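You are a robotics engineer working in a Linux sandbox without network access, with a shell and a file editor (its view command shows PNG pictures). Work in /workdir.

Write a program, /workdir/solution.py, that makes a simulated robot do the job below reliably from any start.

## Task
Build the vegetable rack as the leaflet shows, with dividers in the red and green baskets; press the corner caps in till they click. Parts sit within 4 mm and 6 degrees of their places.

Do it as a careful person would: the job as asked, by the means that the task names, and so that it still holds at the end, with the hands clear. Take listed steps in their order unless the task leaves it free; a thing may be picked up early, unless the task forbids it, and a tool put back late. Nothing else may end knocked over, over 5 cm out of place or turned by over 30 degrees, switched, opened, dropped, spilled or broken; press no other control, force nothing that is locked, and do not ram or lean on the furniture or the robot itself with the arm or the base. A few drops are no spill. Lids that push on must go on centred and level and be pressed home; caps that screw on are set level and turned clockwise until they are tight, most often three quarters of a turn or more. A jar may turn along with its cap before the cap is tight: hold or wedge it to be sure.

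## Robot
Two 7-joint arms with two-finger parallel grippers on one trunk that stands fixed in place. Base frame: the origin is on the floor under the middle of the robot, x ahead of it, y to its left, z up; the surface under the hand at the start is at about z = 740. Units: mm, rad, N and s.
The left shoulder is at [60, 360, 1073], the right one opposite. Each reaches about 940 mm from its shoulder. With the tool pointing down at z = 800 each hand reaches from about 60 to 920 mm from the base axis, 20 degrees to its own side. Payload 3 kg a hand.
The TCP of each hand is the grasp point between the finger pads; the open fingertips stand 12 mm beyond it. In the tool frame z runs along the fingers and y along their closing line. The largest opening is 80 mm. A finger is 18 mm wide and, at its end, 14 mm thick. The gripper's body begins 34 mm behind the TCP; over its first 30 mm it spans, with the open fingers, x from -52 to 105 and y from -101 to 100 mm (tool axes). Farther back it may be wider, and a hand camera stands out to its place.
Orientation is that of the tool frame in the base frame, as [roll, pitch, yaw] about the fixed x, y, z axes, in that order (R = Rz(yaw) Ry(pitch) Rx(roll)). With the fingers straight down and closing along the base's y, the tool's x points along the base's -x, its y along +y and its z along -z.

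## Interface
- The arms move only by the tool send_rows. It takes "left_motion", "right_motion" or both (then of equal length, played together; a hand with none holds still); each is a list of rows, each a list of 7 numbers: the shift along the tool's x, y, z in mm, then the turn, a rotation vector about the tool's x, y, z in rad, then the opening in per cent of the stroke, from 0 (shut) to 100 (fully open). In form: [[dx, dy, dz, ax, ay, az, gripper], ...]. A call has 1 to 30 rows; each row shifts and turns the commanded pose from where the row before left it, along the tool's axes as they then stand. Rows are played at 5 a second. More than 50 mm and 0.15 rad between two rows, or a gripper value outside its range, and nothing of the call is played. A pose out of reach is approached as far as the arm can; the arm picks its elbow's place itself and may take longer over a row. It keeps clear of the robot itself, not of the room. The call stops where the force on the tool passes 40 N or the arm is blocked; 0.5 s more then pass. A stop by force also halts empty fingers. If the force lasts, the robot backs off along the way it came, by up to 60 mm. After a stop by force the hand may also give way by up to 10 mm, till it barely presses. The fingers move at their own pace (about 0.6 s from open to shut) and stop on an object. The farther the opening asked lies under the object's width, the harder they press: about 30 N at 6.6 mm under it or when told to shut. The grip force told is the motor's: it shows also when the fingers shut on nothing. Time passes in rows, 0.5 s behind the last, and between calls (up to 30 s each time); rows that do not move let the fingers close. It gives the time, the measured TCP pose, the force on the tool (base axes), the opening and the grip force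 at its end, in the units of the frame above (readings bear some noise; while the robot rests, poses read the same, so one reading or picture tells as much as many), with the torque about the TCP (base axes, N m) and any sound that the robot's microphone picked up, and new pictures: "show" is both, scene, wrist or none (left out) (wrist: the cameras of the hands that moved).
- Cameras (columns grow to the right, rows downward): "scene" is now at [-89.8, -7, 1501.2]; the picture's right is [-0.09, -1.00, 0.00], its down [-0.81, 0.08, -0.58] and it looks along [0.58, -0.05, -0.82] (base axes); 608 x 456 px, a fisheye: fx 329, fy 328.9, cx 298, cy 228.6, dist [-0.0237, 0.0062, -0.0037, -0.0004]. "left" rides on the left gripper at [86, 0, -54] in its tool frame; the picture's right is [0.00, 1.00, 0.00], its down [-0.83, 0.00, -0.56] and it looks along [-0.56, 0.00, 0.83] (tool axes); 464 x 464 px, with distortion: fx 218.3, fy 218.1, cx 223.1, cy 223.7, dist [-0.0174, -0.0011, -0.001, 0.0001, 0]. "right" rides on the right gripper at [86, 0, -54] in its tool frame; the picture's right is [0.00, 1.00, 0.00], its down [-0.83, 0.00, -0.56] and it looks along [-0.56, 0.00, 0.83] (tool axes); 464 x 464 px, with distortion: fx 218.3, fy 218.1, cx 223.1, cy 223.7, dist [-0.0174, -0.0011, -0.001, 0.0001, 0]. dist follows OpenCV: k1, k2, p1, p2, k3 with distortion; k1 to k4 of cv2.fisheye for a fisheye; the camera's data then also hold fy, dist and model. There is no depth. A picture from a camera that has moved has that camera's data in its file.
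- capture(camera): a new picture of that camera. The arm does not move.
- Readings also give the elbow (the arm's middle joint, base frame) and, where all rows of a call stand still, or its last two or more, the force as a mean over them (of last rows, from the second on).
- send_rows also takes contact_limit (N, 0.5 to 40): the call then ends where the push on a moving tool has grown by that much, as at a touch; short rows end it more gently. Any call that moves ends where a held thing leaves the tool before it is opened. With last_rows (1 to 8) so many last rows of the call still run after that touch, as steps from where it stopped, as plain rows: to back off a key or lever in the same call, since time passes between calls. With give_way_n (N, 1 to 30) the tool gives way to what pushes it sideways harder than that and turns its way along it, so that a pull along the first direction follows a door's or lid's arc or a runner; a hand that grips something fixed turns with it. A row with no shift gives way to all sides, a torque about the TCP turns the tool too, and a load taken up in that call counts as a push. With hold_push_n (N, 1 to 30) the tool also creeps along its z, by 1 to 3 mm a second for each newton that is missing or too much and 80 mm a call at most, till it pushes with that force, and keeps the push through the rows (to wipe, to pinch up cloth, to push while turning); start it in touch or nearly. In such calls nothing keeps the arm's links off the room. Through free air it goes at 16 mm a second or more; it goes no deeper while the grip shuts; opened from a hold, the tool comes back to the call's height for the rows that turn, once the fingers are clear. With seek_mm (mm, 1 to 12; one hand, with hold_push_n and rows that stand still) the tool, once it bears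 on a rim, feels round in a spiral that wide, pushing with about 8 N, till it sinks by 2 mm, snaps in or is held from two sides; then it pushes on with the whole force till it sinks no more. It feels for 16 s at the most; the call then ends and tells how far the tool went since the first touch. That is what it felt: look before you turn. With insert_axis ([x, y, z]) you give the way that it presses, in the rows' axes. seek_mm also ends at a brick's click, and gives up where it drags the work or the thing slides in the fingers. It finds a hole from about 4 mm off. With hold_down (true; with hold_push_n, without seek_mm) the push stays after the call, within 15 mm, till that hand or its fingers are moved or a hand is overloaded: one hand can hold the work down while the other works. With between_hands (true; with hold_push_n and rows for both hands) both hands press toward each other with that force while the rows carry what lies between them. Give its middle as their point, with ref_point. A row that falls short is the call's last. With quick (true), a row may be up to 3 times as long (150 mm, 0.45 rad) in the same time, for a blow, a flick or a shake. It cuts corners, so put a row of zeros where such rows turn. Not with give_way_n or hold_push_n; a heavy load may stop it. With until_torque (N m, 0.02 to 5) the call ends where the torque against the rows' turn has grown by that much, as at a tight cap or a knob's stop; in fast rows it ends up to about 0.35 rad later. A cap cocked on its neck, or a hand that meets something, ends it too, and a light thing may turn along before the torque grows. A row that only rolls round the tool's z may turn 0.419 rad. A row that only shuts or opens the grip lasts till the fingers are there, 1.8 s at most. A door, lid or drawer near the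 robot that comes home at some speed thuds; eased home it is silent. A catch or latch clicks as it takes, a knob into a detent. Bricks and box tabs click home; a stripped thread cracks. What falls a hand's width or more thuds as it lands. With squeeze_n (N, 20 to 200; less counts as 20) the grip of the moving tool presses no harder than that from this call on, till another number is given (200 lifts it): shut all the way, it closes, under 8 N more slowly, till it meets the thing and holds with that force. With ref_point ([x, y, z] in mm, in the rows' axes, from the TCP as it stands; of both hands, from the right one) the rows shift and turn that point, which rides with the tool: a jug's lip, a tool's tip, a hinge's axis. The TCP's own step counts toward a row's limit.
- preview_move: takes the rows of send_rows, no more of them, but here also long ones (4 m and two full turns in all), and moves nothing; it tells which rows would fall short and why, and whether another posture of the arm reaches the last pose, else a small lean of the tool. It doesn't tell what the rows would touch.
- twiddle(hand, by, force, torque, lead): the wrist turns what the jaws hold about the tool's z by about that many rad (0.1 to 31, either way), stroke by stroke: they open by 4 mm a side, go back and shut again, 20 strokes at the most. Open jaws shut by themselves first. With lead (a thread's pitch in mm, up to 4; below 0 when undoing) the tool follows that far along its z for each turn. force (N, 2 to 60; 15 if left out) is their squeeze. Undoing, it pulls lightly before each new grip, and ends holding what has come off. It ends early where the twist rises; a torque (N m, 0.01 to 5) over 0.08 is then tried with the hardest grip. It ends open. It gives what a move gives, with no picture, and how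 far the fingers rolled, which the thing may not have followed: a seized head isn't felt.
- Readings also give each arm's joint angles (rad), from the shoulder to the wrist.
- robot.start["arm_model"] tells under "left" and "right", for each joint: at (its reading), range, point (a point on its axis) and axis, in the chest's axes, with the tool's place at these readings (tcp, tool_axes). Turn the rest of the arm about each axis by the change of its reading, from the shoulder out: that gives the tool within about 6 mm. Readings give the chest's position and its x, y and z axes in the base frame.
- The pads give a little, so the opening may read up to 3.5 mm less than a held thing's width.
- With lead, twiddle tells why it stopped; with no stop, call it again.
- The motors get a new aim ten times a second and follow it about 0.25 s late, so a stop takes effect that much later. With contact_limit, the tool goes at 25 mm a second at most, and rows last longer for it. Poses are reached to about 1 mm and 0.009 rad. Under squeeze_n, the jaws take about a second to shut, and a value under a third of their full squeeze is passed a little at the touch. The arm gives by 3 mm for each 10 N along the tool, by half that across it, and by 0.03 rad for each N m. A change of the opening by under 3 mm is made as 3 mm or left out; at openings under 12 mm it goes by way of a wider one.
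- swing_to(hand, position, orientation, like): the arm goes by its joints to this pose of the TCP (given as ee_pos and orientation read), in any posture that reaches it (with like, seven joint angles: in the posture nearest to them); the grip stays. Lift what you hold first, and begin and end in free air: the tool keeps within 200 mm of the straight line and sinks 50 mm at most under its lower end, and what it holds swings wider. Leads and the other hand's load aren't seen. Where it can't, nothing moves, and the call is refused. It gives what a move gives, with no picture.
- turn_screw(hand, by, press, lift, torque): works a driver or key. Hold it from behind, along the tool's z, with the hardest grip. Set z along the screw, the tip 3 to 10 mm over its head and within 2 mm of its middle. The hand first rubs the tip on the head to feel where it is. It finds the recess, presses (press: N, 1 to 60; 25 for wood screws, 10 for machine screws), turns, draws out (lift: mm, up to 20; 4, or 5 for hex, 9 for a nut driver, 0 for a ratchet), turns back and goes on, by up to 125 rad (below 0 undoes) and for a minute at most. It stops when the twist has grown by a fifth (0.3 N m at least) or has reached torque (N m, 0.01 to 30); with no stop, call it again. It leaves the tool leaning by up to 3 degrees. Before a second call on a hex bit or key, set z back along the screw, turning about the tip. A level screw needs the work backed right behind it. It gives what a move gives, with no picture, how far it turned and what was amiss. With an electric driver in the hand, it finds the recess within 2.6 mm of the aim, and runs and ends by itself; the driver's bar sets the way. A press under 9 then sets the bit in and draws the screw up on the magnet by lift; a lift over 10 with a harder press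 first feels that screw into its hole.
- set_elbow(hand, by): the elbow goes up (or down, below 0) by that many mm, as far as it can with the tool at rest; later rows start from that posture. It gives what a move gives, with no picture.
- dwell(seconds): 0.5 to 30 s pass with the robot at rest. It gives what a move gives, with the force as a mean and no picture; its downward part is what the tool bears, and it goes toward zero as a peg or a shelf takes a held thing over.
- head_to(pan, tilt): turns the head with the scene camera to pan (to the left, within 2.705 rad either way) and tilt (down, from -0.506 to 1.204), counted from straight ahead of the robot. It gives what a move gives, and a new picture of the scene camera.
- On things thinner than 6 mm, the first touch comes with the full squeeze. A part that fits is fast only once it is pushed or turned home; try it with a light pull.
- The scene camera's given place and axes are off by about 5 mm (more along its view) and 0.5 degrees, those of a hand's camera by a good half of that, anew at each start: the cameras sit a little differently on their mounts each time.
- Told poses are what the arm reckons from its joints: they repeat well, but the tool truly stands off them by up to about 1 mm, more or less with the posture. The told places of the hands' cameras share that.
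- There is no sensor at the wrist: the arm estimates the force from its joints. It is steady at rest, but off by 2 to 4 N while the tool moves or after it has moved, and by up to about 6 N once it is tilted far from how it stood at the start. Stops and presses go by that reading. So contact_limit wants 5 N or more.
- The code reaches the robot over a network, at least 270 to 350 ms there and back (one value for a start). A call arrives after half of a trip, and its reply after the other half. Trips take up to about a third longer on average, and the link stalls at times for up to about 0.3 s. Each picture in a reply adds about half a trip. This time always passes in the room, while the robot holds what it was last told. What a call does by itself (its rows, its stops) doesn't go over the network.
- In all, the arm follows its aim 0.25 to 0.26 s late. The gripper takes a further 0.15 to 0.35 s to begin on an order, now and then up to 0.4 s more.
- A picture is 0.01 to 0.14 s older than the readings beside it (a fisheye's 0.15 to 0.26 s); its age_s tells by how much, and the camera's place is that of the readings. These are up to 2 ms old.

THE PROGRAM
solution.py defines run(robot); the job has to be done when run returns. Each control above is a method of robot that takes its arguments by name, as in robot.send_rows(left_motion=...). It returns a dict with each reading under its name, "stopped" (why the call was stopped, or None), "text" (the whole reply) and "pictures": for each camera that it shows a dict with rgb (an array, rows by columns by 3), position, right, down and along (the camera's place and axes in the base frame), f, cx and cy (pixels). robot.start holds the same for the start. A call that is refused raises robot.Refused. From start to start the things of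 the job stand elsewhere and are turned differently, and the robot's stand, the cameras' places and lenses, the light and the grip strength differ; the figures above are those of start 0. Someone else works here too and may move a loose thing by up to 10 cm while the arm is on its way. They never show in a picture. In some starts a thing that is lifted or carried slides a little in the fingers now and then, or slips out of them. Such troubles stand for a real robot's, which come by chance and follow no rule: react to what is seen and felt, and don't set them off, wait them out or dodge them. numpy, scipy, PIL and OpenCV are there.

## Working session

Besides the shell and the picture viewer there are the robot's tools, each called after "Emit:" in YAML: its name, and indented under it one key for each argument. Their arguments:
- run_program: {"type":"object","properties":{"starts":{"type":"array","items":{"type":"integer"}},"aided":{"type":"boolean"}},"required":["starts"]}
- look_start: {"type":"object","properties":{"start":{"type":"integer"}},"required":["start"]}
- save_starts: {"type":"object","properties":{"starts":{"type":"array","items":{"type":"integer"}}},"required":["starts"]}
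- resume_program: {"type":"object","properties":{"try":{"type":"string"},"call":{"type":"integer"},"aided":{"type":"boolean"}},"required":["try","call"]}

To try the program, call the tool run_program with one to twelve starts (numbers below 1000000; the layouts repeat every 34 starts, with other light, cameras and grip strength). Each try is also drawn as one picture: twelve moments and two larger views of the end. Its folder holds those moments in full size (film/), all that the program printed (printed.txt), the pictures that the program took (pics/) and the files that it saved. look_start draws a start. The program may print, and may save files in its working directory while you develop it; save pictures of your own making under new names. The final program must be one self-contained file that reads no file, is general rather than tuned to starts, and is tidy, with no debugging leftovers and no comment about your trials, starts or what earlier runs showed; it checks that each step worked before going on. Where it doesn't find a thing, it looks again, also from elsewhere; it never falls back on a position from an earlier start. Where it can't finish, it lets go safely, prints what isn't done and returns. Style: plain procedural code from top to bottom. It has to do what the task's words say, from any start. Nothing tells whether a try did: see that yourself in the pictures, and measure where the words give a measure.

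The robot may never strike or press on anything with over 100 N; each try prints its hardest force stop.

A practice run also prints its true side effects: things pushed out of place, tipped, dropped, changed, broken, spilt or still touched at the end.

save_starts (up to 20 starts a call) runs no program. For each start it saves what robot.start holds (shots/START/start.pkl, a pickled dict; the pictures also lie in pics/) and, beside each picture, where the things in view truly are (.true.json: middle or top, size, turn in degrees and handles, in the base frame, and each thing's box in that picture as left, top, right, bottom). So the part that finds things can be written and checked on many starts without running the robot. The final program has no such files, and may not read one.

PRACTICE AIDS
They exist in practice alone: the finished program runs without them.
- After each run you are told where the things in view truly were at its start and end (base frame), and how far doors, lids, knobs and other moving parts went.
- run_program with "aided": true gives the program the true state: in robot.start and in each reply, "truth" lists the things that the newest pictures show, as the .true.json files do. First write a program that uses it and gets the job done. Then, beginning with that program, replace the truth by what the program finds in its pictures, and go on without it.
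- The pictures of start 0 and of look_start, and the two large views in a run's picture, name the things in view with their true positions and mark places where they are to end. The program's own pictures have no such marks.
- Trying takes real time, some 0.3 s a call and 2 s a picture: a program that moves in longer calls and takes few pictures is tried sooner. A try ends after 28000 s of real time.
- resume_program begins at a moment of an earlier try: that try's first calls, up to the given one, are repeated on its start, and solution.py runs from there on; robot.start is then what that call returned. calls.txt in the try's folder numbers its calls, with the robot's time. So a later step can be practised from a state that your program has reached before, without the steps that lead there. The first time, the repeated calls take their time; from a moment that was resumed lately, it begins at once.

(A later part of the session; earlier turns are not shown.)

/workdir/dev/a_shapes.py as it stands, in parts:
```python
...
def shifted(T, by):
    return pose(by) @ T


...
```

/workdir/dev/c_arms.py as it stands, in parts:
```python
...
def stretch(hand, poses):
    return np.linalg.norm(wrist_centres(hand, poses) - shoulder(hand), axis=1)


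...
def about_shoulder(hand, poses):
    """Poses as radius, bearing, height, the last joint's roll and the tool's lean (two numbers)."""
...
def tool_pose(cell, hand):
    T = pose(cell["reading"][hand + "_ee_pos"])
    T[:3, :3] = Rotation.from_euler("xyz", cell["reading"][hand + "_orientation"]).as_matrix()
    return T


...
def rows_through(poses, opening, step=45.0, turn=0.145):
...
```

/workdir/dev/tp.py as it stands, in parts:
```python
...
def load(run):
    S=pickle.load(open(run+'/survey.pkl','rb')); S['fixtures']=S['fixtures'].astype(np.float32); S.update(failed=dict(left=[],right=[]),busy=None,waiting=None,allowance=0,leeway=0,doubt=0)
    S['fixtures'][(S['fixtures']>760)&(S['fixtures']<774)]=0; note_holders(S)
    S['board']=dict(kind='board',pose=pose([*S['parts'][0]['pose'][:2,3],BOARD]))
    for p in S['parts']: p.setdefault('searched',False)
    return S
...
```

Emit:
run_program:
  starts: [400,401,402,403,404,405,406,407,408,409,410,411]
  aided: false

```text
start 400: the program ran to its end; ended at 902 s after 349 calls; force stops 0; side effects: none; picture: runs/045_start400/film.png
truly, at the start (base frame, mm): yellow rack basket middle [514.0, 208.0, 777.0], turned -100.0 degrees; green rack basket middle [556.0, -357.0, 777.0], turned 146.0 degrees; rack post middle [385.0, 70.0, 800.0], turned -90.0 degrees; rack post middle [385.0, 135.0, 800.0], turned -90.0 degrees; rack post middle [315.0, 70.0, 800.0], turned -90.0 degrees; rack post middle [315.0, 135.0, 800.0], turned -90.0 degrees; rack post middle [385.0, -230.0, 800.0], turned -90.0 degrees; rack post middle [385.0, -295.0, 800.0], turned -90.0 degrees; rack post middle [315.0, -230.0, 800.0], turned -90.0 degrees; rack post middle [315.0, -295.0, 800.0], turned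 -90.0 degrees; basket divider middle [350.0, -5.0, 780.0], turned -90.0 degrees; basket divider middle [350.0, -55.0, 780.0], turned -90.0 degrees; basket divider middle [350.0, -105.0, 780.0], turned -90.0 degrees; basket divider middle [350.0, -155.0, 780.0], turned -90.0 degrees; corner cap middle [250.0, 185.0, 753.0], turned 58.0 degrees; corner cap middle [281.0, 29.0, 765.0], turned -88.0 degrees
truly, at the end (base frame, mm): yellow rack basket middle [520.0, -80.0, 895.0], turned -90.0 degrees; green rack basket middle [521.0, -80.0, 1005.0], turned -90.0 degrees; rack post middle [462.0, 23.0, 840.0], turned -105.0 degrees; rack post middle [463.0, 23.0, 950.0], turned -105.0 degrees; rack post middle [462.0, -183.0, 840.0], turned -90.0 degrees; rack post middle [463.0, -183.0, 950.0], turned -76.0 degrees; basket divider middle [521.0, -44.0, 1012.0], turned -90.0 degrees; basket divider middle [520.0, -116.0, 792.0], turned -90.0 degrees; basket divider middle [520.0, -117.0, 1012.0], turned -90.0 degrees; corner cap middle [464.0, 23.0, 1032.0], turned 28.0 degrees; corner cap middle [463.0, -183.0, 1032.0], turned -58.0 degrees; corner cap middle [579.0, -184.0, 1032.0], turned -91.0 degrees; corner cap middle [580.0, 22.0, 1032.0], turned -9.0 degrees; chai holder middle [380.0, 740.0, 749.0], turned -90.0 degrees; enamel tumbler middle [545.0, 635.0, 778.0], turned -90.0 degrees; enamel tumbler middle [545.0, 730.0, 778.0], turned -90.0 degrees
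The rack is built; 4 clicks were heard.

start 401: the program ran to its end; ended at 741 s after 280 calls; force stops 0; side effects: none; picture: runs/045_start401/film.png
truly, at the start (base frame, mm): yellow rack basket middle [727.0, 338.0, 777.0], turned -107.0 degrees; green rack basket middle [739.0, -234.0, 777.0], turned -99.0 degrees; rack post middle [585.0, 170.0, 800.0], turned -90.0 degrees; rack post middle [585.0, 235.0, 800.0], turned -90.0 degrees; rack post middle [515.0, 170.0, 800.0], turned -90.0 degrees; rack post middle [515.0, 235.0, 800.0], turned -90.0 degrees; rack post middle [585.0, -130.0, 800.0], turned -90.0 degrees; rack post middle [585.0, -195.0, 800.0], turned -90.0 degrees; rack post middle [515.0, -130.0, 800.0], turned -90.0 degrees; rack post middle [515.0, -195.0, 800.0], turned -90.0 degrees; basket divider middle [550.0, 95.0, 780.0], turned -90.0 degrees; basket divider middle [550.0, 45.0, 780.0], turned -90.0 degrees; basket divider middle [550.0, -5.0, 780.0], turned -90.0 degrees; basket divider middle [550.0, -55.0, 780.0], turned -90.0 degrees; corner cap middle [538.0, 304.0, 765.0], turned -124.0 degrees; corner cap middle [530.0, 128.0, 765.0], turned -103.0 degrees
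truly, at the end (base frame, mm): yellow rack basket middle [720.0, 19.0, 895.0], turned -89.0 degrees; green rack basket middle [720.0, 19.0, 1005.0], turned -89.0 degrees; rack post middle [661.0, 121.0, 840.0], turned -89.0 degrees; rack post middle [778.0, 122.0, 840.0], turned -103.0 degrees; rack post middle [661.0, 121.0, 950.0], turned -89.0 degrees; rack post middle [777.0, 123.0, 950.0], turned -89.0 degrees; rack post middle [663.0, -85.0, 840.0], turned -89.0 degrees; rack post middle [664.0, -85.0, 950.0], turned -90.0 degrees; basket divider middle [721.0, 55.0, 1012.0], turned -89.0 degrees; basket divider middle [719.0, 54.0, 792.0], turned -90.0 degrees; basket divider middle [721.0, -18.0, 792.0], turned -90.0 degrees; basket divider middle [722.0, -17.0, 1012.0], turned -90.0 degrees; corner cap middle [661.0, 121.0, 1032.0], turned 146.0 degrees; corner cap middle [777.0, 123.0, 1032.0], turned -73.0 degrees; corner cap middle [780.0, -83.0, 1032.0], turned -152.0 degrees; corner cap middle [664.0, -85.0, 1032.0], turned 90.0 degrees
The rack is built; 4 clicks were heard.

start 402: the program ran to its end; ended at 816 s after 315 calls; force stops 0; side effects: none; picture: runs/045_start402/film.png
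truly, at the start (base frame, mm): yellow rack basket middle [520.0, 195.0, 777.0], turned -90.0 degrees; green rack basket middle [561.0, -428.0, 777.0], turned 12.0 degrees; rack post middle [385.0, 70.0, 800.0], turned -90.0 degrees; rack post middle [385.0, 135.0, 800.0], turned -90.0 degrees; rack post middle [315.0, 70.0, 800.0], turned -90.0 degrees; rack post middle [315.0, 135.0, 800.0], turned -90.0 degrees; rack post middle [385.0, -230.0, 800.0], turned -90.0 degrees; rack post middle [385.0, -295.0, 800.0], turned -90.0 degrees; rack post middle [315.0, -230.0, 800.0], turned -90.0 degrees; rack post middle [315.0, -295.0, 800.0], turned -90.0 degrees; basket divider middle [350.0, -5.0, 780.0], turned -90.0 degrees; basket divider middle [350.0, -55.0, 780.0], turned -90.0 degrees; basket divider middle [350.0, -105.0, 780.0], turned -90.0 degrees; basket divider middle [350.0, -155.0, 780.0], turned -90.0 degrees; corner cap middle [253.0, 272.0, 753.0], turned 121.0 degrees; corner cap middle [335.0, 251.0, 765.0], turned -23.0 degrees
truly, at the end (base frame, mm): yellow rack basket middle [520.0, -80.0, 895.0], turned -90.0 degrees; green rack basket middle [521.0, -80.0, 1005.0], turned 91.0 degrees; rack post middle [577.0, 24.0, 840.0], turned -121.0 degrees; rack post middle [462.0, 23.0, 950.0], turned -89.0 degrees; rack post middle [578.0, 24.0, 950.0], turned -73.0 degrees; rack post middle [461.0, 23.0, 840.0], turned -90.0 degrees; rack post middle [463.0, -183.0, 840.0], turned -90.0 degrees; rack post middle [579.0, -182.0, 840.0], turned -90.0 degrees; rack post middle [463.0, -183.0, 950.0], turned -75.0 degrees; rack post middle [580.0, -182.0, 950.0], turned -60.0 degrees; basket divider middle [521.0, -44.0, 1012.0], turned -89.0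 degrees; basket divider middle [520.0, -44.0, 792.0], turned -90.0 degrees; basket divider middle [521.0, -116.0, 792.0], turned -90.0 degrees; basket divider middle [522.0, -115.0, 1012.0], turned -89.0 degrees; corner cap middle [580.0, -182.0, 1032.0], turned 1.0 degrees; corner cap middle [462.0, 23.0, 1032.0], turned -84.0 degrees
The rack is built; 4 clicks were heard.

start 403: the program ran to its end; ended at 881 s after 337 calls; force stops 0; side effects: none; picture: runs/045_start403/film.png
truly, at the start (base frame, mm): yellow rack basket middle [620.0, 195.0, 777.0], turned -90.0 degrees; green rack basket middle [672.0, -338.0, 777.0], turned 29.0 degrees; rack post middle [485.0, 70.0, 800.0], turned -90.0 degrees; rack post middle [485.0, 135.0, 800.0], turned -90.0 degrees; rack post middle [415.0, 70.0, 800.0], turned -90.0 degrees; rack post middle [415.0, 135.0, 800.0], turned -90.0 degrees; rack post middle [485.0, -230.0, 800.0], turned -90.0 degrees; rack post middle [485.0, -295.0, 800.0], turned -90.0 degrees; rack post middle [415.0, -230.0, 800.0], turned -90.0 degrees; rack post middle [415.0, -295.0, 800.0], turned -90.0 degrees; basket divider middle [450.0, -5.0, 780.0], turned -90.0 degrees; basket divider middle [450.0, -55.0, 780.0], turned -90.0 degrees; basket divider middle [450.0, -105.0, 780.0], turned -90.0 degrees; basket divider middle [450.0, -155.0, 780.0], turned -90.0 degrees; corner cap middle [466.0, 28.0, 765.0], turned 37.0 degrees; corner cap middle [475.0, 193.0, 765.0], turned -151.0 degrees
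truly, at the end (base frame, mm): yellow rack basket middle [620.0, -78.0, 895.0], turned -90.0 degrees; green rack basket middle [620.0, -77.0, 1005.0], turned 91.0 degrees; rack post middle [677.0, 25.0, 840.0], turned -105.0 degrees; rack post middle [562.0, -181.0, 840.0], turned -120.0 degrees; rack post middle [561.0, 25.0, 840.0], turned -89.0 degrees; rack post middle [563.0, -181.0, 950.0], turned -90.0 degrees; rack post middle [561.0, 25.0, 950.0], turned -75.0 degrees; rack post middle [677.0, 26.0, 950.0], turned -60.0 degrees; basket divider middle [619.0, -41.0, 1012.0], turned -90.0 degrees; basket divider middle [620.0, -42.0, 792.0], turned -90.0 degrees; basket divider middle [620.0, -114.0, 792.0], turned -90.0 degrees; basket divider middle [621.0, -113.0, 1012.0], turned -90.0 degrees; corner cap middle [677.0, 27.0, 1032.0], turned 67.0 degrees; corner cap middle [561.0, 26.0, 1032.0], turned -151.0 degrees; corner cap middle [679.0, -179.0, 1032.0], turned 129.0 degrees; corner cap middle [563.0, -180.0, 1032.0], turned 125.0 degrees
Trying again, as the right arm stopped: stopped in row 4 (right hand): the held thing left the tool; the commanded pose is now the measured one.
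Trying again, as the yellow basket wasn't seen where it had been.
The rack is built; 4 clicks were heard.

start 404: the program ran to its end; ended at 437 s after 170 calls; force stops 0; side effects: none; picture: runs/045_start404/film.png
truly, at the start (base frame, mm): yellow rack basket middle [570.0, 245.0, 777.0], turned -90.0 degrees; green rack basket middle [671.0, -309.0, 776.0], turned -28.0 degrees; rack post middle [435.0, 120.0, 800.0], turned -90.0 degrees; rack post middle [435.0, 185.0, 800.0], turned -90.0 degrees; rack post middle [365.0, 120.0, 800.0], turned -90.0 degrees; rack post middle [365.0, 185.0, 800.0], turned -90.0 degrees; rack post middle [435.0, -180.0, 800.0], turned -90.0 degrees; rack post middle [435.0, -245.0, 800.0], turned -90.0 degrees; rack post middle [365.0, -180.0, 800.0], turned -90.0 degrees; rack post middle [365.0, -245.0, 800.0], turned -90.0 degrees; basket divider middle [400.0, 45.0, 780.0], turned -90.0 degrees; basket divider middle [400.0, -5.0, 780.0], turned -90.0 degrees; basket divider middle [400.0, -55.0, 780.0], turned -90.0 degrees; basket divider middle [400.0, -105.0, 780.0], turned -90.0 degrees; corner cap middle [330.0, 251.0, 765.0], turned 15.0 degrees; corner cap middle [430.0, 348.0, 765.0], turned -91.0 degrees
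truly, at the end (base frame, mm): yellow rack basket middle [570.0, 245.0, 777.0], turned -90.0 degrees; green rack basket middle [672.0, -309.0, 776.0], turned -29.0 degrees; rack post middle [435.0, 120.0, 800.0], turned -90.0 degrees; rack post middle [435.0, 185.0, 800.0], turned -90.0 degrees; rack post middle [365.0, 120.0, 800.0], turned -90.0 degrees; rack post middle [365.0, 185.0, 800.0], turned -90.0 degrees; rack post middle [512.0, 73.0, 840.0], turned -75.0 degrees; rack post middle [628.0, 73.0, 840.0], turned -75.0 degrees; rack post middle [365.0, -180.0, 800.0], turned -90.0 degrees; rack post middle [527.0, -158.0, 763.0], turned 95.0 degrees; basket divider middle [400.0, 45.0, 780.0], turned -90.0 degrees; basket divider middle [570.0, 7.0, 792.0], turned -90.0 degrees; basket divider middle [571.0, -66.0, 792.0], turned -90.0 degrees; basket divider middle [400.0, -5.0, 780.0], turned 90.0 degrees; corner cap middle [330.0, 251.0, 765.0], turned 15.0 degrees; corner cap middle [430.0, 348.0, 765.0], turned -91.0 degrees
Trying again, as the right arm stopped: stopped in row 10 (right hand): the held thing left the tool; the commanded pose is now the measured one.
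Trying again, as the post needs a new grip.
Trying again, as the right arm stopped: stopped in row 4 (right hand): the held thing left the tool; the commanded pose is now the measured one.
Trying again, as the right arm stopped: out of reach.
Trying again, as the right arm stopped: out of reach.
Trying again, as the right arm stopped: out of reach.
Trying again, as the right arm stopped: out of reach.
Trying again, as the right arm stopped: out of reach.
Trying again, as the right arm stopped: out of reach.
Trying again, as the right arm stopped: out of reach.
Trying again, as the right arm stopped: out of reach.
Trying again, as the right arm stopped: out of reach.
Trying again, as the right arm stopped: out of reach.
Trying again, as the right arm stopped: out of reach.
Trying again, as the right arm stopped: out of reach.
Trying again, as the right arm stopped: out of reach.
Trying again, as the right arm stopped: out of reach.
Stopped, as a step keeps going wrong. Not done: posts on the red basket, yellow basket on the red basket, posts on the yellow basket, green basket on the yellow basket, dividers on the green basket, caps on the green basket.
The right arm isn't parked, as the right arm stopped: out of reach.

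start 405: the program ran to its end; ended at 794 s after 307 calls; force stops 0; side effects: none; picture: runs/045_start405/film.png
truly, at the start (base frame, mm): yellow rack basket middle [486.0, 432.0, 777.0], turned -18.0 degrees; green rack basket middle [538.0, -224.0, 777.0], turned 77.0 degrees; rack post middle [385.0, 220.0, 800.0], turned -90.0 degrees; rack post middle [385.0, 285.0, 800.0], turned -90.0 degrees; rack post middle [315.0, 220.0, 800.0], turned -90.0 degrees; rack post middle [315.0, 285.0, 800.0], turned -90.0 degrees; rack post middle [385.0, -80.0, 800.0], turned -90.0 degrees; rack post middle [385.0, -145.0, 800.0], turned -90.0 degrees; rack post middle [315.0, -80.0, 800.0], turned -90.0 degrees; rack post middle [315.0, -145.0, 800.0], turned -90.0 degrees; basket divider middle [350.0, 145.0, 780.0], turned -90.0 degrees; basket divider middle [350.0, 95.0, 780.0], turned -90.0 degrees; basket divider middle [350.0, 45.0, 780.0], turned -90.0 degrees; basket divider middle [350.0, -5.0, 780.0], turned -90.0 degrees; corner cap middle [619.0, 244.0, 753.0], turned -96.0 degrees; corner cap middle [250.0, 135.0, 753.0], turned -9.0 degrees
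truly, at the end (base frame, mm): yellow rack basket middle [521.0, 68.0, 895.0], turned -90.0 degrees; green rack basket middle [522.0, 68.0, 1005.0], turned 90.0 degrees; rack post middle [462.0, -34.0, 840.0], turned -105.0 degrees; rack post middle [464.0, 172.0, 840.0], turned -105.0 degrees; rack post middle [464.0, 172.0, 950.0], turned -91.0 degrees; rack post middle [463.0, -34.0, 950.0], turned -60.0 degrees; rack post middle [579.0, -35.0, 950.0], turned -106.0 degrees; basket divider middle [522.0, 104.0, 1012.0], turned -90.0 degrees; basket divider middle [522.0, 105.0, 792.0], turned -90.0 degrees; basket divider middle [521.0, 33.0, 792.0], turned -90.0 degrees; basket divider middle [522.0, 32.0, 1012.0], turned -90.0 degrees; corner cap middle [580.0, 171.0, 1032.0], turned 125.0 degrees; corner cap middle [464.0, 172.0, 1032.0], turned -99.0 degrees; corner cap middle [463.0, -34.0, 1032.0], turned -94.0 degrees; corner cap middle [579.0, -35.0, 1032.0], turned 154.0 degrees; enamel tumbler middle [545.0, 785.0, 778.0], turned -90.0 degrees
The rack is built; 4 clicks were heard.

start 406: the program ran to its end; ended at 816 s after 323 calls; force stops 0; side effects: none; picture: runs/045_start406/film.png
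truly, at the start (base frame, mm): yellow rack basket middle [570.0, 345.0, 777.0], turned -90.0 degrees; green rack basket middle [632.0, -219.0, 777.0], turned 153.0 degrees; rack post middle [435.0, 220.0, 800.0], turned -90.0 degrees; rack post middle [435.0, 285.0, 800.0], turned -90.0 degrees; rack post middle [365.0, 220.0, 800.0], turned -90.0 degrees; rack post middle [365.0, 285.0, 800.0], turned -90.0 degrees; rack post middle [435.0, -80.0, 800.0], turned -90.0 degrees; rack post middle [435.0, -145.0, 800.0], turned -90.0 degrees; rack post middle [365.0, -80.0, 800.0], turned -90.0 degrees; rack post middle [365.0, -145.0, 800.0], turned -90.0 degrees; basket divider middle [400.0, 145.0, 780.0], turned -90.0 degrees; basket divider middle [400.0, 95.0, 780.0], turned -90.0 degrees; basket divider middle [400.0, 45.0, 780.0], turned -90.0 degrees; basket divider middle [400.0, -5.0, 780.0], turned -90.0 degrees; corner cap middle [395.0, 415.0, 765.0], turned 105.0 degrees; corner cap middle [447.0, 391.0, 765.0], turned -14.0 degrees
truly, at the end (base frame, mm): yellow rack basket middle [571.0, 70.0, 895.0], turned -90.0 degrees; green rack basket middle [572.0, 70.0, 1005.0], turned -90.0 degrees; rack post middle [513.0, 172.0, 950.0], turned -90.0 degrees; rack post middle [629.0, 173.0, 950.0], turned -147.0 degrees; rack post middle [514.0, -34.0, 950.0], turned -104.0 degrees; rack post middle [628.0, 173.0, 840.0], turned -60.0 degrees; rack post middle [512.0, 172.0, 840.0], turned -59.0 degrees; rack post middle [514.0, -34.0, 840.0], turned -89.0 degrees; basket divider middle [572.0, 106.0, 1012.0], turned -89.0 degrees; basket divider middle [572.0, 34.0, 792.0], turned -90.0 degrees; basket divider middle [572.0, 34.0, 1012.0], turned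 -89.0 degrees; corner cap middle [629.0, 173.0, 1032.0], turned 75.0 degrees; corner cap middle [513.0, 172.0, 1032.0], turned -178.0 degrees; corner cap middle [631.0, -33.0, 1032.0], turned -53.0 degrees; corner cap middle [515.0, -34.0, 1032.0], turned 89.0 degrees
Trying again, as the left arm stopped: stopped in row 4 (left hand): the held thing left the tool; the commanded pose is now the measured one.
The rack is built; 4 clicks were heard.

start 407: the program ran to its end; ended at 711 s after 281 calls; force stops 0; side effects: none; picture: runs/045_start407/film.png
truly, at the start (base frame, mm): yellow rack basket middle [564.0, 408.0, 777.0], turned 91.0 degrees; green rack basket middle [504.0, -227.0, 777.0], turned 87.0 degrees; rack post middle [385.0, 220.0, 800.0], turned -90.0 degrees; rack post middle [385.0, 285.0, 800.0], turned -90.0 degrees; rack post middle [315.0, 220.0, 800.0], turned -90.0 degrees; rack post middle [315.0, 285.0, 800.0], turned -90.0 degrees; rack post middle [385.0, -80.0, 800.0], turned -90.0 degrees; rack post middle [385.0, -145.0, 800.0], turned -90.0 degrees; rack post middle [315.0, -80.0, 800.0], turned -90.0 degrees; rack post middle [315.0, -145.0, 800.0], turned -90.0 degrees; basket divider middle [350.0, 145.0, 780.0], turned -90.0 degrees; basket divider middle [350.0, 95.0, 780.0], turned -90.0 degrees; basket divider middle [350.0, 45.0, 780.0], turned -90.0 degrees; basket divider middle [350.0, -5.0, 780.0], turned -90.0 degrees; corner cap middle [253.0, 365.0, 753.0], turned 96.0 degrees; corner cap middle [303.0, 398.0, 765.0], turned 83.0 degrees
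truly, at the end (base frame, mm): yellow rack basket middle [521.0, 70.0, 895.0], turned 90.0 degrees; green rack basket middle [522.0, 70.0, 1005.0], turned 90.0 degrees; rack post middle [463.0, 173.0, 840.0], turned -91.0 degrees; rack post middle [464.0, 173.0, 950.0], turned -89.0 degrees; rack post middle [462.0, -33.0, 840.0], turned -75.0 degrees; rack post middle [463.0, -33.0, 950.0], turned -60.0 degrees; basket divider middle [522.0, 107.0, 1012.0], turned -90.0 degrees; basket divider middle [520.0, 106.0, 792.0], turned -90.0 degrees; basket divider middle [521.0, 34.0, 1012.0], turned -90.0 degrees; corner cap middle [580.0, 173.0, 1032.0], turned 67.0 degrees; corner cap middle [464.0, 173.0, 1032.0], turned -82.0 degrees; corner cap middle [579.0, -33.0, 1032.0], turned -143.0 degrees; corner cap middle [463.0, -33.0, 1032.0], turned -71.0 degrees; enamel tumbler middle [545.0, 785.0, 778.0], turned -90.0 degrees
The rack is built; 4 clicks were heard.

start 408: the program ran to its end; ended at 708 s after 277 calls; force stops 0; side effects: none; picture: runs/045_start408/film.png
truly, at the start (base frame, mm): yellow rack basket middle [520.0, 195.0, 777.0], turned -90.0 degrees; green rack basket middle [558.0, -379.0, 777.0], turned -152.0 degrees; rack post middle [385.0, 70.0, 800.0], turned -90.0 degrees; rack post middle [385.0, 135.0, 800.0], turned -90.0 degrees; rack post middle [315.0, 70.0, 800.0], turned -90.0 degrees; rack post middle [315.0, 135.0, 800.0], turned -90.0 degrees; rack post middle [385.0, -230.0, 800.0], turned -90.0 degrees; rack post middle [385.0, -295.0, 800.0], turned -90.0 degrees; rack post middle [315.0, -230.0, 800.0], turned -90.0 degrees; rack post middle [315.0, -295.0, 800.0], turned -90.0 degrees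; basket divider middle [350.0, -5.0, 780.0], turned -90.0 degrees; basket divider middle [350.0, -55.0, 780.0], turned -90.0 degrees; basket divider middle [350.0, -105.0, 780.0], turned -90.0 degrees; basket divider middle [350.0, -155.0, 780.0], turned -90.0 degrees; corner cap middle [384.0, 305.0, 765.0], turned 124.0 degrees; corner cap middle [276.0, 280.0, 765.0], turned -112.0 degrees
truly, at the end (base frame, mm): yellow rack basket middle [521.0, -80.0, 895.0], turned -90.0 degrees; green rack basket middle [521.0, -81.0, 1005.0], turned -90.0 degrees; rack post middle [463.0, 23.0, 840.0], turned -105.0 degrees; rack post middle [579.0, 23.0, 840.0], turned -91.0 degrees; rack post middle [463.0, 22.0, 950.0], turned -75.0 degrees; rack post middle [578.0, 23.0, 950.0], turned -89.0 degrees; rack post middle [463.0, -183.0, 840.0], turned -90.0 degrees; rack post middle [464.0, -184.0, 950.0], turned -90.0 degrees; basket divider middle [521.0, -45.0, 1012.0], turned -90.0 degrees; basket divider middle [521.0, -116.0, 792.0], turned -90.0 degrees; basket divider middle [521.0, -117.0, 1012.0], turned -90.0 degrees; corner cap middle [462.0, 22.0, 1032.0], turned 34.0 degrees; corner cap middle [578.0, 23.0, 1032.0], turned -143.0 degrees; corner cap middle [463.0, -184.0, 1032.0], turned -56.0 degrees; corner cap middle [579.0, -183.0, 1032.0], turned 39.0 degrees; chai holder middle [380.0, 740.0, 749.0], turned -90.0 degrees
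The rack is built; 4 clicks were heard.

start 409: the program ran to its end; ended at 711 s after 277 calls; force stops 0; side effects: none; picture: runs/045_start409/film.png
truly, at the start (base frame, mm): yellow rack basket middle [620.0, 295.0, 777.0], turned -90.0 degrees; green rack basket middle [691.0, -297.0, 777.0], turned -145.0 degrees; rack post middle [485.0, 170.0, 800.0], turned -90.0 degrees; rack post middle [485.0, 235.0, 800.0], turned -90.0 degrees; rack post middle [415.0, 170.0, 800.0], turned -90.0 degrees; rack post middle [415.0, 235.0, 800.0], turned -90.0 degrees; rack post middle [485.0, -130.0, 800.0], turned -90.0 degrees; rack post middle [485.0, -195.0, 800.0], turned -90.0 degrees; rack post middle [415.0, -130.0, 800.0], turned -90.0 degrees; rack post middle [415.0, -195.0, 800.0], turned -90.0 degrees; basket divider middle [450.0, 95.0, 780.0], turned -90.0 degrees; basket divider middle [450.0, 45.0, 780.0], turned -90.0 degrees; basket divider middle [450.0, -5.0, 780.0], turned -90.0 degrees; basket divider middle [450.0, -55.0, 780.0], turned -90.0 degrees; corner cap middle [352.0, 235.0, 753.0], turned 114.0 degrees; corner cap middle [485.0, 374.0, 765.0], turned 70.0 degrees
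truly, at the end (base frame, mm): yellow rack basket middle [621.0, 19.0, 895.0], turned -90.0 degrees; green rack basket middle [621.0, 18.0, 1005.0], turned -90.0 degrees; rack post middle [563.0, 122.0, 840.0], turned -89.0 degrees; rack post middle [679.0, 122.0, 840.0], turned -90.0 degrees; rack post middle [562.0, 121.0, 950.0], turned -90.0 degrees; rack post middle [678.0, 122.0, 950.0], turned -90.0 degrees; rack post middle [562.0, -84.0, 840.0], turned -90.0 degrees; rack post middle [563.0, -84.0, 950.0], turned -105.0 degrees; basket divider middle [621.0, 54.0, 1012.0], turned -90.0 degrees; basket divider middle [621.0, 55.0, 792.0], turned -90.0 degrees; basket divider middle [621.0, -17.0, 792.0], turned -90.0 degrees; basket divider middle [621.0, -18.0, 1012.0], turned -90.0 degrees; corner cap middle [679.0, 122.0, 1032.0], turned 115.0 degrees; corner cap middle [563.0, 121.0, 1032.0], turned -19.0 degrees; corner cap middle [679.0, -84.0, 1032.0], turned -25.0 degrees; corner cap middle [563.0, -85.0, 1032.0], turned -164.0 degrees
The rack is built; 4 clicks were heard.

start 410: the program ran to its end; ended at 716 s after 289 calls; force stops 0; side effects: none; picture: runs/045_start410/film.png
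truly, at the start (base frame, mm): yellow rack basket middle [569.0, 272.0, 777.0], turned -78.0 degrees; green rack basket middle [583.0, -366.0, 777.0], turned 93.0 degrees; rack post middle [435.0, 120.0, 800.0], turned -90.0 degrees; rack post middle [435.0, 185.0, 800.0], turned -90.0 degrees; rack post middle [365.0, 120.0, 800.0], turned -90.0 degrees; rack post middle [365.0, 185.0, 800.0], turned -90.0 degrees; rack post middle [435.0, -180.0, 800.0], turned -90.0 degrees; rack post middle [435.0, -245.0, 800.0], turned -90.0 degrees; rack post middle [365.0, -180.0, 800.0], turned -90.0 degrees; rack post middle [365.0, -245.0, 800.0], turned -90.0 degrees; basket divider middle [400.0, 45.0, 780.0], turned -90.0 degrees; basket divider middle [400.0, -5.0, 780.0], turned -90.0 degrees; basket divider middle [400.0, -55.0, 780.0], turned -90.0 degrees; basket divider middle [400.0, -105.0, 780.0], turned -90.0 degrees; corner cap middle [391.0, 304.0, 765.0], turned -131.0 degrees; corner cap middle [403.0, 248.0, 765.0], turned 132.0 degrees
truly, at the end (base frame, mm): yellow rack basket middle [571.0, -31.0, 895.0], turned -90.0 degrees; green rack basket middle [572.0, -31.0, 1005.0], turned 90.0 degrees; rack post middle [512.0, 72.0, 840.0], turned -90.0 degrees; rack post middle [513.0, 72.0, 950.0], turned -105.0 degrees; rack post middle [629.0, 72.0, 950.0], turned -75.0 degrees; rack post middle [628.0, 72.0, 840.0], turned -74.0 degrees; rack post middle [513.0, -134.0, 840.0], turned -89.0 degrees; rack post middle [513.0, -134.0, 950.0], turned -90.0 degrees; basket divider middle [572.0, -66.0, 1012.0], turned -90.0 degrees; basket divider middle [571.0, 6.0, 1012.0], turned -90.0 degrees; corner cap middle [630.0, 73.0, 1032.0], turned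 -100.0 degrees; corner cap middle [514.0, 72.0, 1032.0], turned 28.0 degrees; corner cap middle [630.0, -133.0, 1032.0], turned 84.0 degrees; corner cap middle [514.0, -134.0, 1032.0], turned -16.0 degrees; chai holder middle [430.0, 790.0, 749.0], turned -90.0 degrees
The rack is built; 4 clicks were heard.

start 411: the program ran to its end; ended at 842 s after 323 calls; force stops 0; side effects: none; picture: runs/045_start411/film.png
truly, at the start (base frame, mm): yellow rack basket middle [855.0, 355.0, 777.0], turned -85.0 degrees; green rack basket middle [874.0, -264.0, 777.0], turned 136.0 degrees; rack post middle [685.0, 170.0, 800.0], turned -90.0 degrees; rack post middle [685.0, 235.0, 800.0], turned -90.0 degrees; rack post middle [615.0, 170.0, 800.0], turned -90.0 degrees; rack post middle [615.0, 235.0, 800.0], turned -90.0 degrees; rack post middle [685.0, -130.0, 800.0], turned -90.0 degrees; rack post middle [685.0, -195.0, 800.0], turned -90.0 degrees; rack post middle [615.0, -130.0, 800.0], turned -90.0 degrees; rack post middle [615.0, -195.0, 800.0], turned -90.0 degrees; basket divider middle [650.0, 95.0, 780.0], turned -90.0 degrees; basket divider middle [650.0, 45.0, 780.0], turned -90.0 degrees; basket divider middle [650.0, -5.0, 780.0], turned -90.0 degrees; basket divider middle [650.0, -55.0, 780.0], turned -90.0 degrees; corner cap middle [739.0, 398.0, 765.0], turned 149.0 degrees; corner cap middle [640.0, 375.0, 765.0], turned 36.0 degrees
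truly, at the end (base frame, mm): yellow rack basket middle [821.0, 20.0, 895.0], turned -90.0 degrees; green rack basket middle [821.0, 21.0, 1005.0], turned 90.0 degrees; rack post middle [762.0, 123.0, 840.0], turned -89.0 degrees; rack post middle [878.0, 123.0, 840.0], turned -30.0 degrees; rack post middle [763.0, 123.0, 950.0], turned -89.0 degrees; rack post middle [878.0, 124.0, 950.0], turned -75.0 degrees; rack post middle [763.0, -83.0, 840.0], turned -90.0 degrees; rack post middle [763.0, -83.0, 950.0], turned -90.0 degrees; basket divider middle [820.0, 57.0, 1012.0], turned -90.0 degrees; basket divider middle [820.0, 56.0, 792.0], turned -90.0 degrees; basket divider middle [821.0, -15.0, 1012.0], turned -90.0 degrees; corner cap middle [763.0, 123.0, 1032.0], turned -150.0 degrees; corner cap middle [879.0, 124.0, 1032.0], turned 24.0 degrees; corner cap middle [764.0, -83.0, 1032.0], turned -150.0 degrees
Trying again, as the cap wasn't seen where it had been.
The rack is built; 4 clicks were heard.
```

```bash
cd /workdir; cp solution.py dev/old/final045.py; sed -n '138,172p' runs/045_start404/calls.txt | cut -c1-260; cat dev/z_debug.py; cat dev/y_res.py | head -30
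```

```text
138 375.0 s preview_move
139 379.4 s send_rows
140 379.8 s preview_move
141 380.1 s preview_move
142 386.4 s send_rows
143 386.7 s capture
144 390.3 s send_rows
145 391.8 s send_rows
146 398.5 s send_rows
147 398.8 s capture
148 401.0 s send_rows
149 406.7 s send_rows
150 407.0 s capture
151 408.6 s send_rows
152 411.4 s send_rows
153 412.8 s send_rows
154 414.0 s send_rows
155 415.6 s send_rows
156 416.6 s send_rows
157 417.9 s send_rows
158 419.2 s send_rows
159 423.2 s send_rows
160 424.3 s send_rows
161 425.3 s send_rows
162 426.4 s send_rows
163 427.5 s send_rows
164 428.6 s send_rows
165 429.8 s send_rows
166 430.9 s send_rows
167 432.0 s send_rows
168 433.1 s send_rows
169 434.1 s send_rows
170 436.9 s send_rows


# ======== development only ========
import pickle as _pickle, time as _time
_LOG = open('log.txt', 'w'); _REC = []
def log(*a): print(*a, file=_LOG, flush=True)
np.set_printoptions(precision=2, suppress=True, linewidth=200)
_TRUTH = [None]
def check(kind, T):
    things = [t for t in _TRUTH[0] or [] if kind in t['name']]
    if not things: return ''
    c = apply(T, [0, 0, -25 if kind in BASKETS else 1.5 if kind == 'cap' else 0])
    t = min(things, key=lambda t: np.linalg.norm(c - t['centre']))
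    return f"| err {c - t['centre']} tilt {np.degrees(np.arccos(min(1, abs(T[2, 2])))):.0f}/{t['tilt']}"
class _Spy:
    def __init__(s, robot): s.r = robot; s.start = robot.start; s.Refused = robot.Refused; s.n = 0; s.last = robot.start
    def __getattr__(s, name):
        def call(**k):
            r = getattr(s.r, name)(**k); s.n += 1
            h = 'left' if 'left_motion' in k else 'right' if 'right_motion' in k else k.get('hand')
            extra = [l[:160] for l in r['text'].split('\n') if not l.startswith(('left_', 'right_', 'time', 'chest', 'head', 'truth', 'left joints', 'right joints', 'pictures'))]
            if 'left_ee_pos' in r: s.last = r
            if name == 'send_rows':
                log(s.n, h[0], len(k[h + '_motion']), k.get('contact_limit', ''), 't', r['time'], r[h + '_ee_pos'], r[h + '_orientation'], 'F', r[h + '_ft_force'], 'w', r[h + '_gripper_width'], 'q', np.array(r[h + '_joint angles']), *extra)
            elif name != 'preview_move': log(s.n, name, k.get('camera', ''), *extra[:2])
            if r.get('pictures'): _TRUTH[0] = r.get('truth')
            for c in r.get('pictures', {}):
                _REC.append(dict(tag='', n=s.n, cam=c, truth=r.get('truth'), **{a: b for a, b in s.last.items() if a.startswith(('left_', 'right_'))}))
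                _pickle.dump(_REC, open('rec.pkl', 'wb'))
            return r
        return call
_run = run
def run(robot):
    t = _time.time()
    try: _run(_Spy(robot))
    finally: log('cpu', _time.process_time(), 'real', _time.time() - t)


# ======== development only: resume at the caps ========
_CASES = {"025_start158": ((338, -123), [((353, 175), (463, 22))], (256, -112)),
          "025_start162": ((497, 85), [((367, -450), (579, -179)), ((282, 29), (463, 27))], (250, 185))}
_tool_over, _lift = tool_over, lift
_SHORT = [False]
def tool_over(plan, height): return _tool_over(plan, 4 if height == -9 and _SHORT[0] else height)
def lift(cell, hand, by, step=45.0, **o):
    if _SHORT[0] and o.get("contact_limit") == 18: _SHORT[0] = False; return False
    return _lift(cell, hand, by, step, **o)
def run(robot):
    import pickle
    name = min(_CASES, key=lambda k: min(np.hypot(*np.subtract(robot.start[h + "_ee_pos"][:2], _CASES[k][0])) for h in SIDES))
    spot, done, lost = _CASES[name]
    S = pickle.load(open(f"/workdir/runs/{name}/survey.pkl", "rb"))
    _pickle.dump(S, open("survey.pkl", "wb"))
    cell = dict(S, robot=robot, reading=robot.start, clicks=0, busy=None, waiting=None, allowance=0, fixtures=S["fixtures"].astype(np.float32),
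                opening=dict.fromkeys(SIDES, 80), failed={hand: [] for hand in SIDES})
    for kind, carrier in STEPS[:6]:
        for p, s in zip(loose(cell, kind), seats_on(parts_of(cell, carrier)[0], kind)): p["pose"] = seat_pose(s); p["fitted"] = True
    seats = seats_on(parts_of(cell, "green")[0], "cap")
    near = lambda xy: min(loose(cell, "cap"), key=lambda p: np.hypot(*(p["pose"][:2, 3] - xy)))
    for a, b in done:
        p, s = near(a), min(seats, key=lambda s: np.hypot(*(seat_pose(s)[:2, 3] - b)))
        p["pose"], p["fitted"], s["filled"] = seat_pose(s), True, True
    find_again(cell, near(lost), np.array([*spot, 760.0]))
    while seats := [s for s in seats if not s["filled"]]:
        _SHORT[0] = len(seats) == 1
        persist(fit_one, cell, "cap", seats, False)
```

View /workdir/runs/045_start404/film.png

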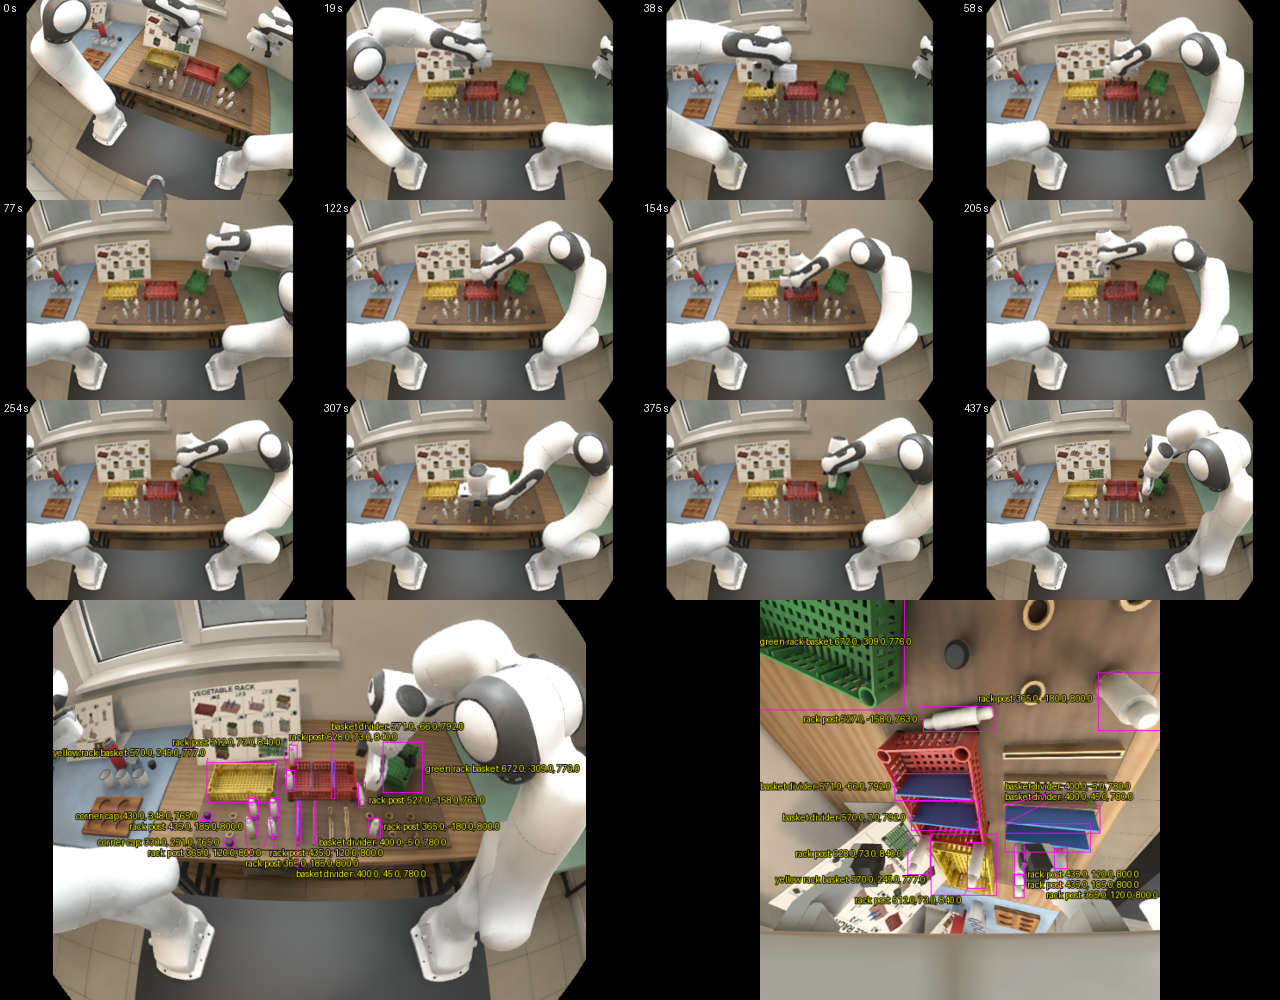

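```bash
cd /workdir/dev; cat > y_tmp.py <<'E'


def run(robot):
    r = robot.start
    print({k: r[k] for k in r if k.startswith("right_")}, r["text"][-400:])
    cell = dict(robot=robot, reading=r, clicks=0, opening=dict(left=80, right=80))
    T = tool_pose(cell, "right")
    print(about_shoulder("right", T[None]), stretch("right", T[None]))
    for d in (20 * Z, 50 * Z, -20 * Z, 30 * X, -30 * X, 30 * Y, -30 * Y):
        print(d, robot.preview_move(right_motion=rows_through([T, shifted(T, d)], 80))["text"][:420])
E
./mk.sh a_shapes.py b_vision.py c_arms.py d_survey.py e_plan.py f_job.py y_tmp.py; grep -n "range" ../start0/*.json 2>/dev/null | head -3; python3 -c "
import pickle;s=pickle.load(open('/workdir/shots/0/start.pkl','rb'));print([j['range'] for j in s['arm_model']['right']['joints']] if isinstance(s['arm_model']['right'],dict) and 'joints' in s['arm_model']['right'] else s['arm_model']['right'])"
```

```text
built
{'at': [0.03142, -0.43145, 0.01257, 2.45882, 0.00436, 1.11387, 0.03997], 'range': [[-2.86234, 2.86234], [-1.72788, 1.72788], [-2.86234, 2.86234], [0.10472, 3.03687], [-2.86234, 2.86234], [-0.57596, 3.12414], [-3.64774, 2.07694]], 'point': [[60.0, -360.0, 0.0], [60.0, -360.0, 0.0], [-72.1, -364.1, 287.0], [2.8, -360.8, 321.5], [383.5, -344.9, 226.3], [383.5, -344.9, 226.3], [471.5, -341.5, 119.3]], 'axis': [[0.0, 0.0, 1.0], [-0.0314, 0.9995, 0.0], [-0.418, -0.0131, 0.9084], [-0.0429, 0.9991, -0.0053], [0.8968, 0.0361, -0.4409], [-0.041, 0.9992, -0.0014], [0.0005, -0.0014, -1.0]], 'slides': [False, False, False, False, False, False, False], 'tcp': [471.5, -341.6, 19.3], 'tool_axes': [[-1.0, -0.0011, -0.0005], [-0.0011, 1.0, -0.0014], [0.0005, -0.0014, -1.0]]}
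```

Emit:
resume_program:
  try: "045_start404"
  call: 156
  aided: true

```text
start 404: the program ran to its end; ended at 419 s after 7 calls; force stops 0; side effects: none; picture: runs/046_start404/film.png
truly, at the start (base frame, mm): yellow rack basket middle [570.0, 245.0, 777.0], turned -90.0 degrees; green rack basket middle [671.0, -309.0, 776.0], turned -28.0 degrees; rack post middle [435.0, 120.0, 800.0], turned -90.0 degrees; rack post middle [435.0, 185.0, 800.0], turned -90.0 degrees; rack post middle [365.0, 120.0, 800.0], turned -90.0 degrees; rack post middle [365.0, 185.0, 800.0], turned -90.0 degrees; rack post middle [435.0, -180.0, 800.0], turned -90.0 degrees; rack post middle [435.0, -245.0, 800.0], turned -90.0 degrees; rack post middle [365.0, -180.0, 800.0], turned -90.0 degrees; rack post middle [365.0, -245.0, 800.0], turned -90.0 degrees; basket divider middle [400.0, 45.0, 780.0], turned -90.0 degrees; basket divider middle [400.0, -5.0, 780.0], turned -90.0 degrees; basket divider middle [400.0, -55.0, 780.0], turned -90.0 degrees; basket divider middle [400.0, -105.0, 780.0], turned -90.0 degrees; corner cap middle [330.0, 251.0, 765.0], turned 15.0 degrees; corner cap middle [430.0, 348.0, 765.0], turned -91.0 degrees
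truly, at the end (base frame, mm): yellow rack basket middle [570.0, 245.0, 777.0], turned -90.0 degrees; green rack basket middle [672.0, -309.0, 776.0], turned -29.0 degrees; rack post middle [435.0, 120.0, 800.0], turned -90.0 degrees; rack post middle [435.0, 185.0, 800.0], turned -90.0 degrees; rack post middle [365.0, 120.0, 800.0], turned -90.0 degrees; rack post middle [365.0, 185.0, 800.0], turned -90.0 degrees; rack post middle [512.0, 73.0, 840.0], turned -75.0 degrees; rack post middle [628.0, 73.0, 840.0], turned -75.0 degrees; rack post middle [365.0, -180.0, 800.0], turned -90.0 degrees; rack post middle [527.0, -158.0, 763.0], turned 95.0 degrees; basket divider middle [400.0, 45.0, 780.0], turned -90.0 degrees; basket divider middle [570.0, 7.0, 792.0], turned -90.0 degrees; basket divider middle [571.0, -66.0, 792.0], turned -90.0 degrees; basket divider middle [400.0, -5.0, 780.0], turned 90.0 degrees; corner cap middle [330.0, 251.0, 765.0], turned 15.0 degrees; corner cap middle [430.0, 348.0, 765.0], turned -91.0 degrees
{'right_ee_pos': [482.8, -161.2, 909.4], 'right_orientation': [-3.138, -0.235, 0.091], 'right_ft_force': [-0.4, -0.8, -0.9], 'right_ft_torque': [0.27, -0.13, 0.05], 'right_gripper_width': 80.0, 'right_finger_force': 0.1, 'right_joint angles': [0.998, 0.384, -0.627, 2.046, -2.869, -0.569, 0.127], 'right_elbow': [198.0, -235.0, 1340.9]}  -0.569, 0.127]
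right_elbow: [198.0, -235.0, 1340.9]
right hand out of reach, approached as far as the arm can: row 1 (row 1: joint 5, 6 at its end (1 is at the shoulder); short by 8.0 mm and 0.0 rad)
right joints allow a turn about the tool's z of: [1.92, -3.665]
chest position: [0.1, -0.0, 1073.0]
chest axes: [[1.0, 0.0, 0.0], [0.0, 1.0, 0.0001], [0.0, -0.0001, 1.0]]
head pan, tilt: [0.0, 0.901]
[[ 4.67205822e+02  4.39523604e-01  9.09400000e+02 -2.79349314e+00
  -7.68466944e-02 -2.22108654e-01]] [336.56364584]
[ 0.  0. 20.] right hand would fall short: row 1 (row 1: joint 5, 6 at its end (1 is at the shoulder); short by 12.0 mm and 0.017 rad; another posture of the arm reaches the last pose)
[ 0.  0. 50.] right hand would fall short: row 1, 2 (row 1: joint 5, 6 at its end (1 is at the shoulder); short by 20.0 mm and 0.0 rad; another posture of the arm reaches the last pose)
[ -0.  -0. -20.] every row is in reach
[30.  0.  0.] right hand would fall short: row 1 (row 1: joint 5, 6 at its end (1 is at the shoulder); short by 21.0 mm and 0.017 rad; another posture of the arm reaches the last pose)
[-30.  -0.  -0.] every row is in reach
[ 0. 30.  0.] right hand would fall short: row 1 (row 1: joint 5, 6 at its end (1 is at the shoulder); short by 11.0 mm and 0.017 rad; another posture of the arm reaches the last pose)
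[ -0. -30.  -0.] every row is in reach
```

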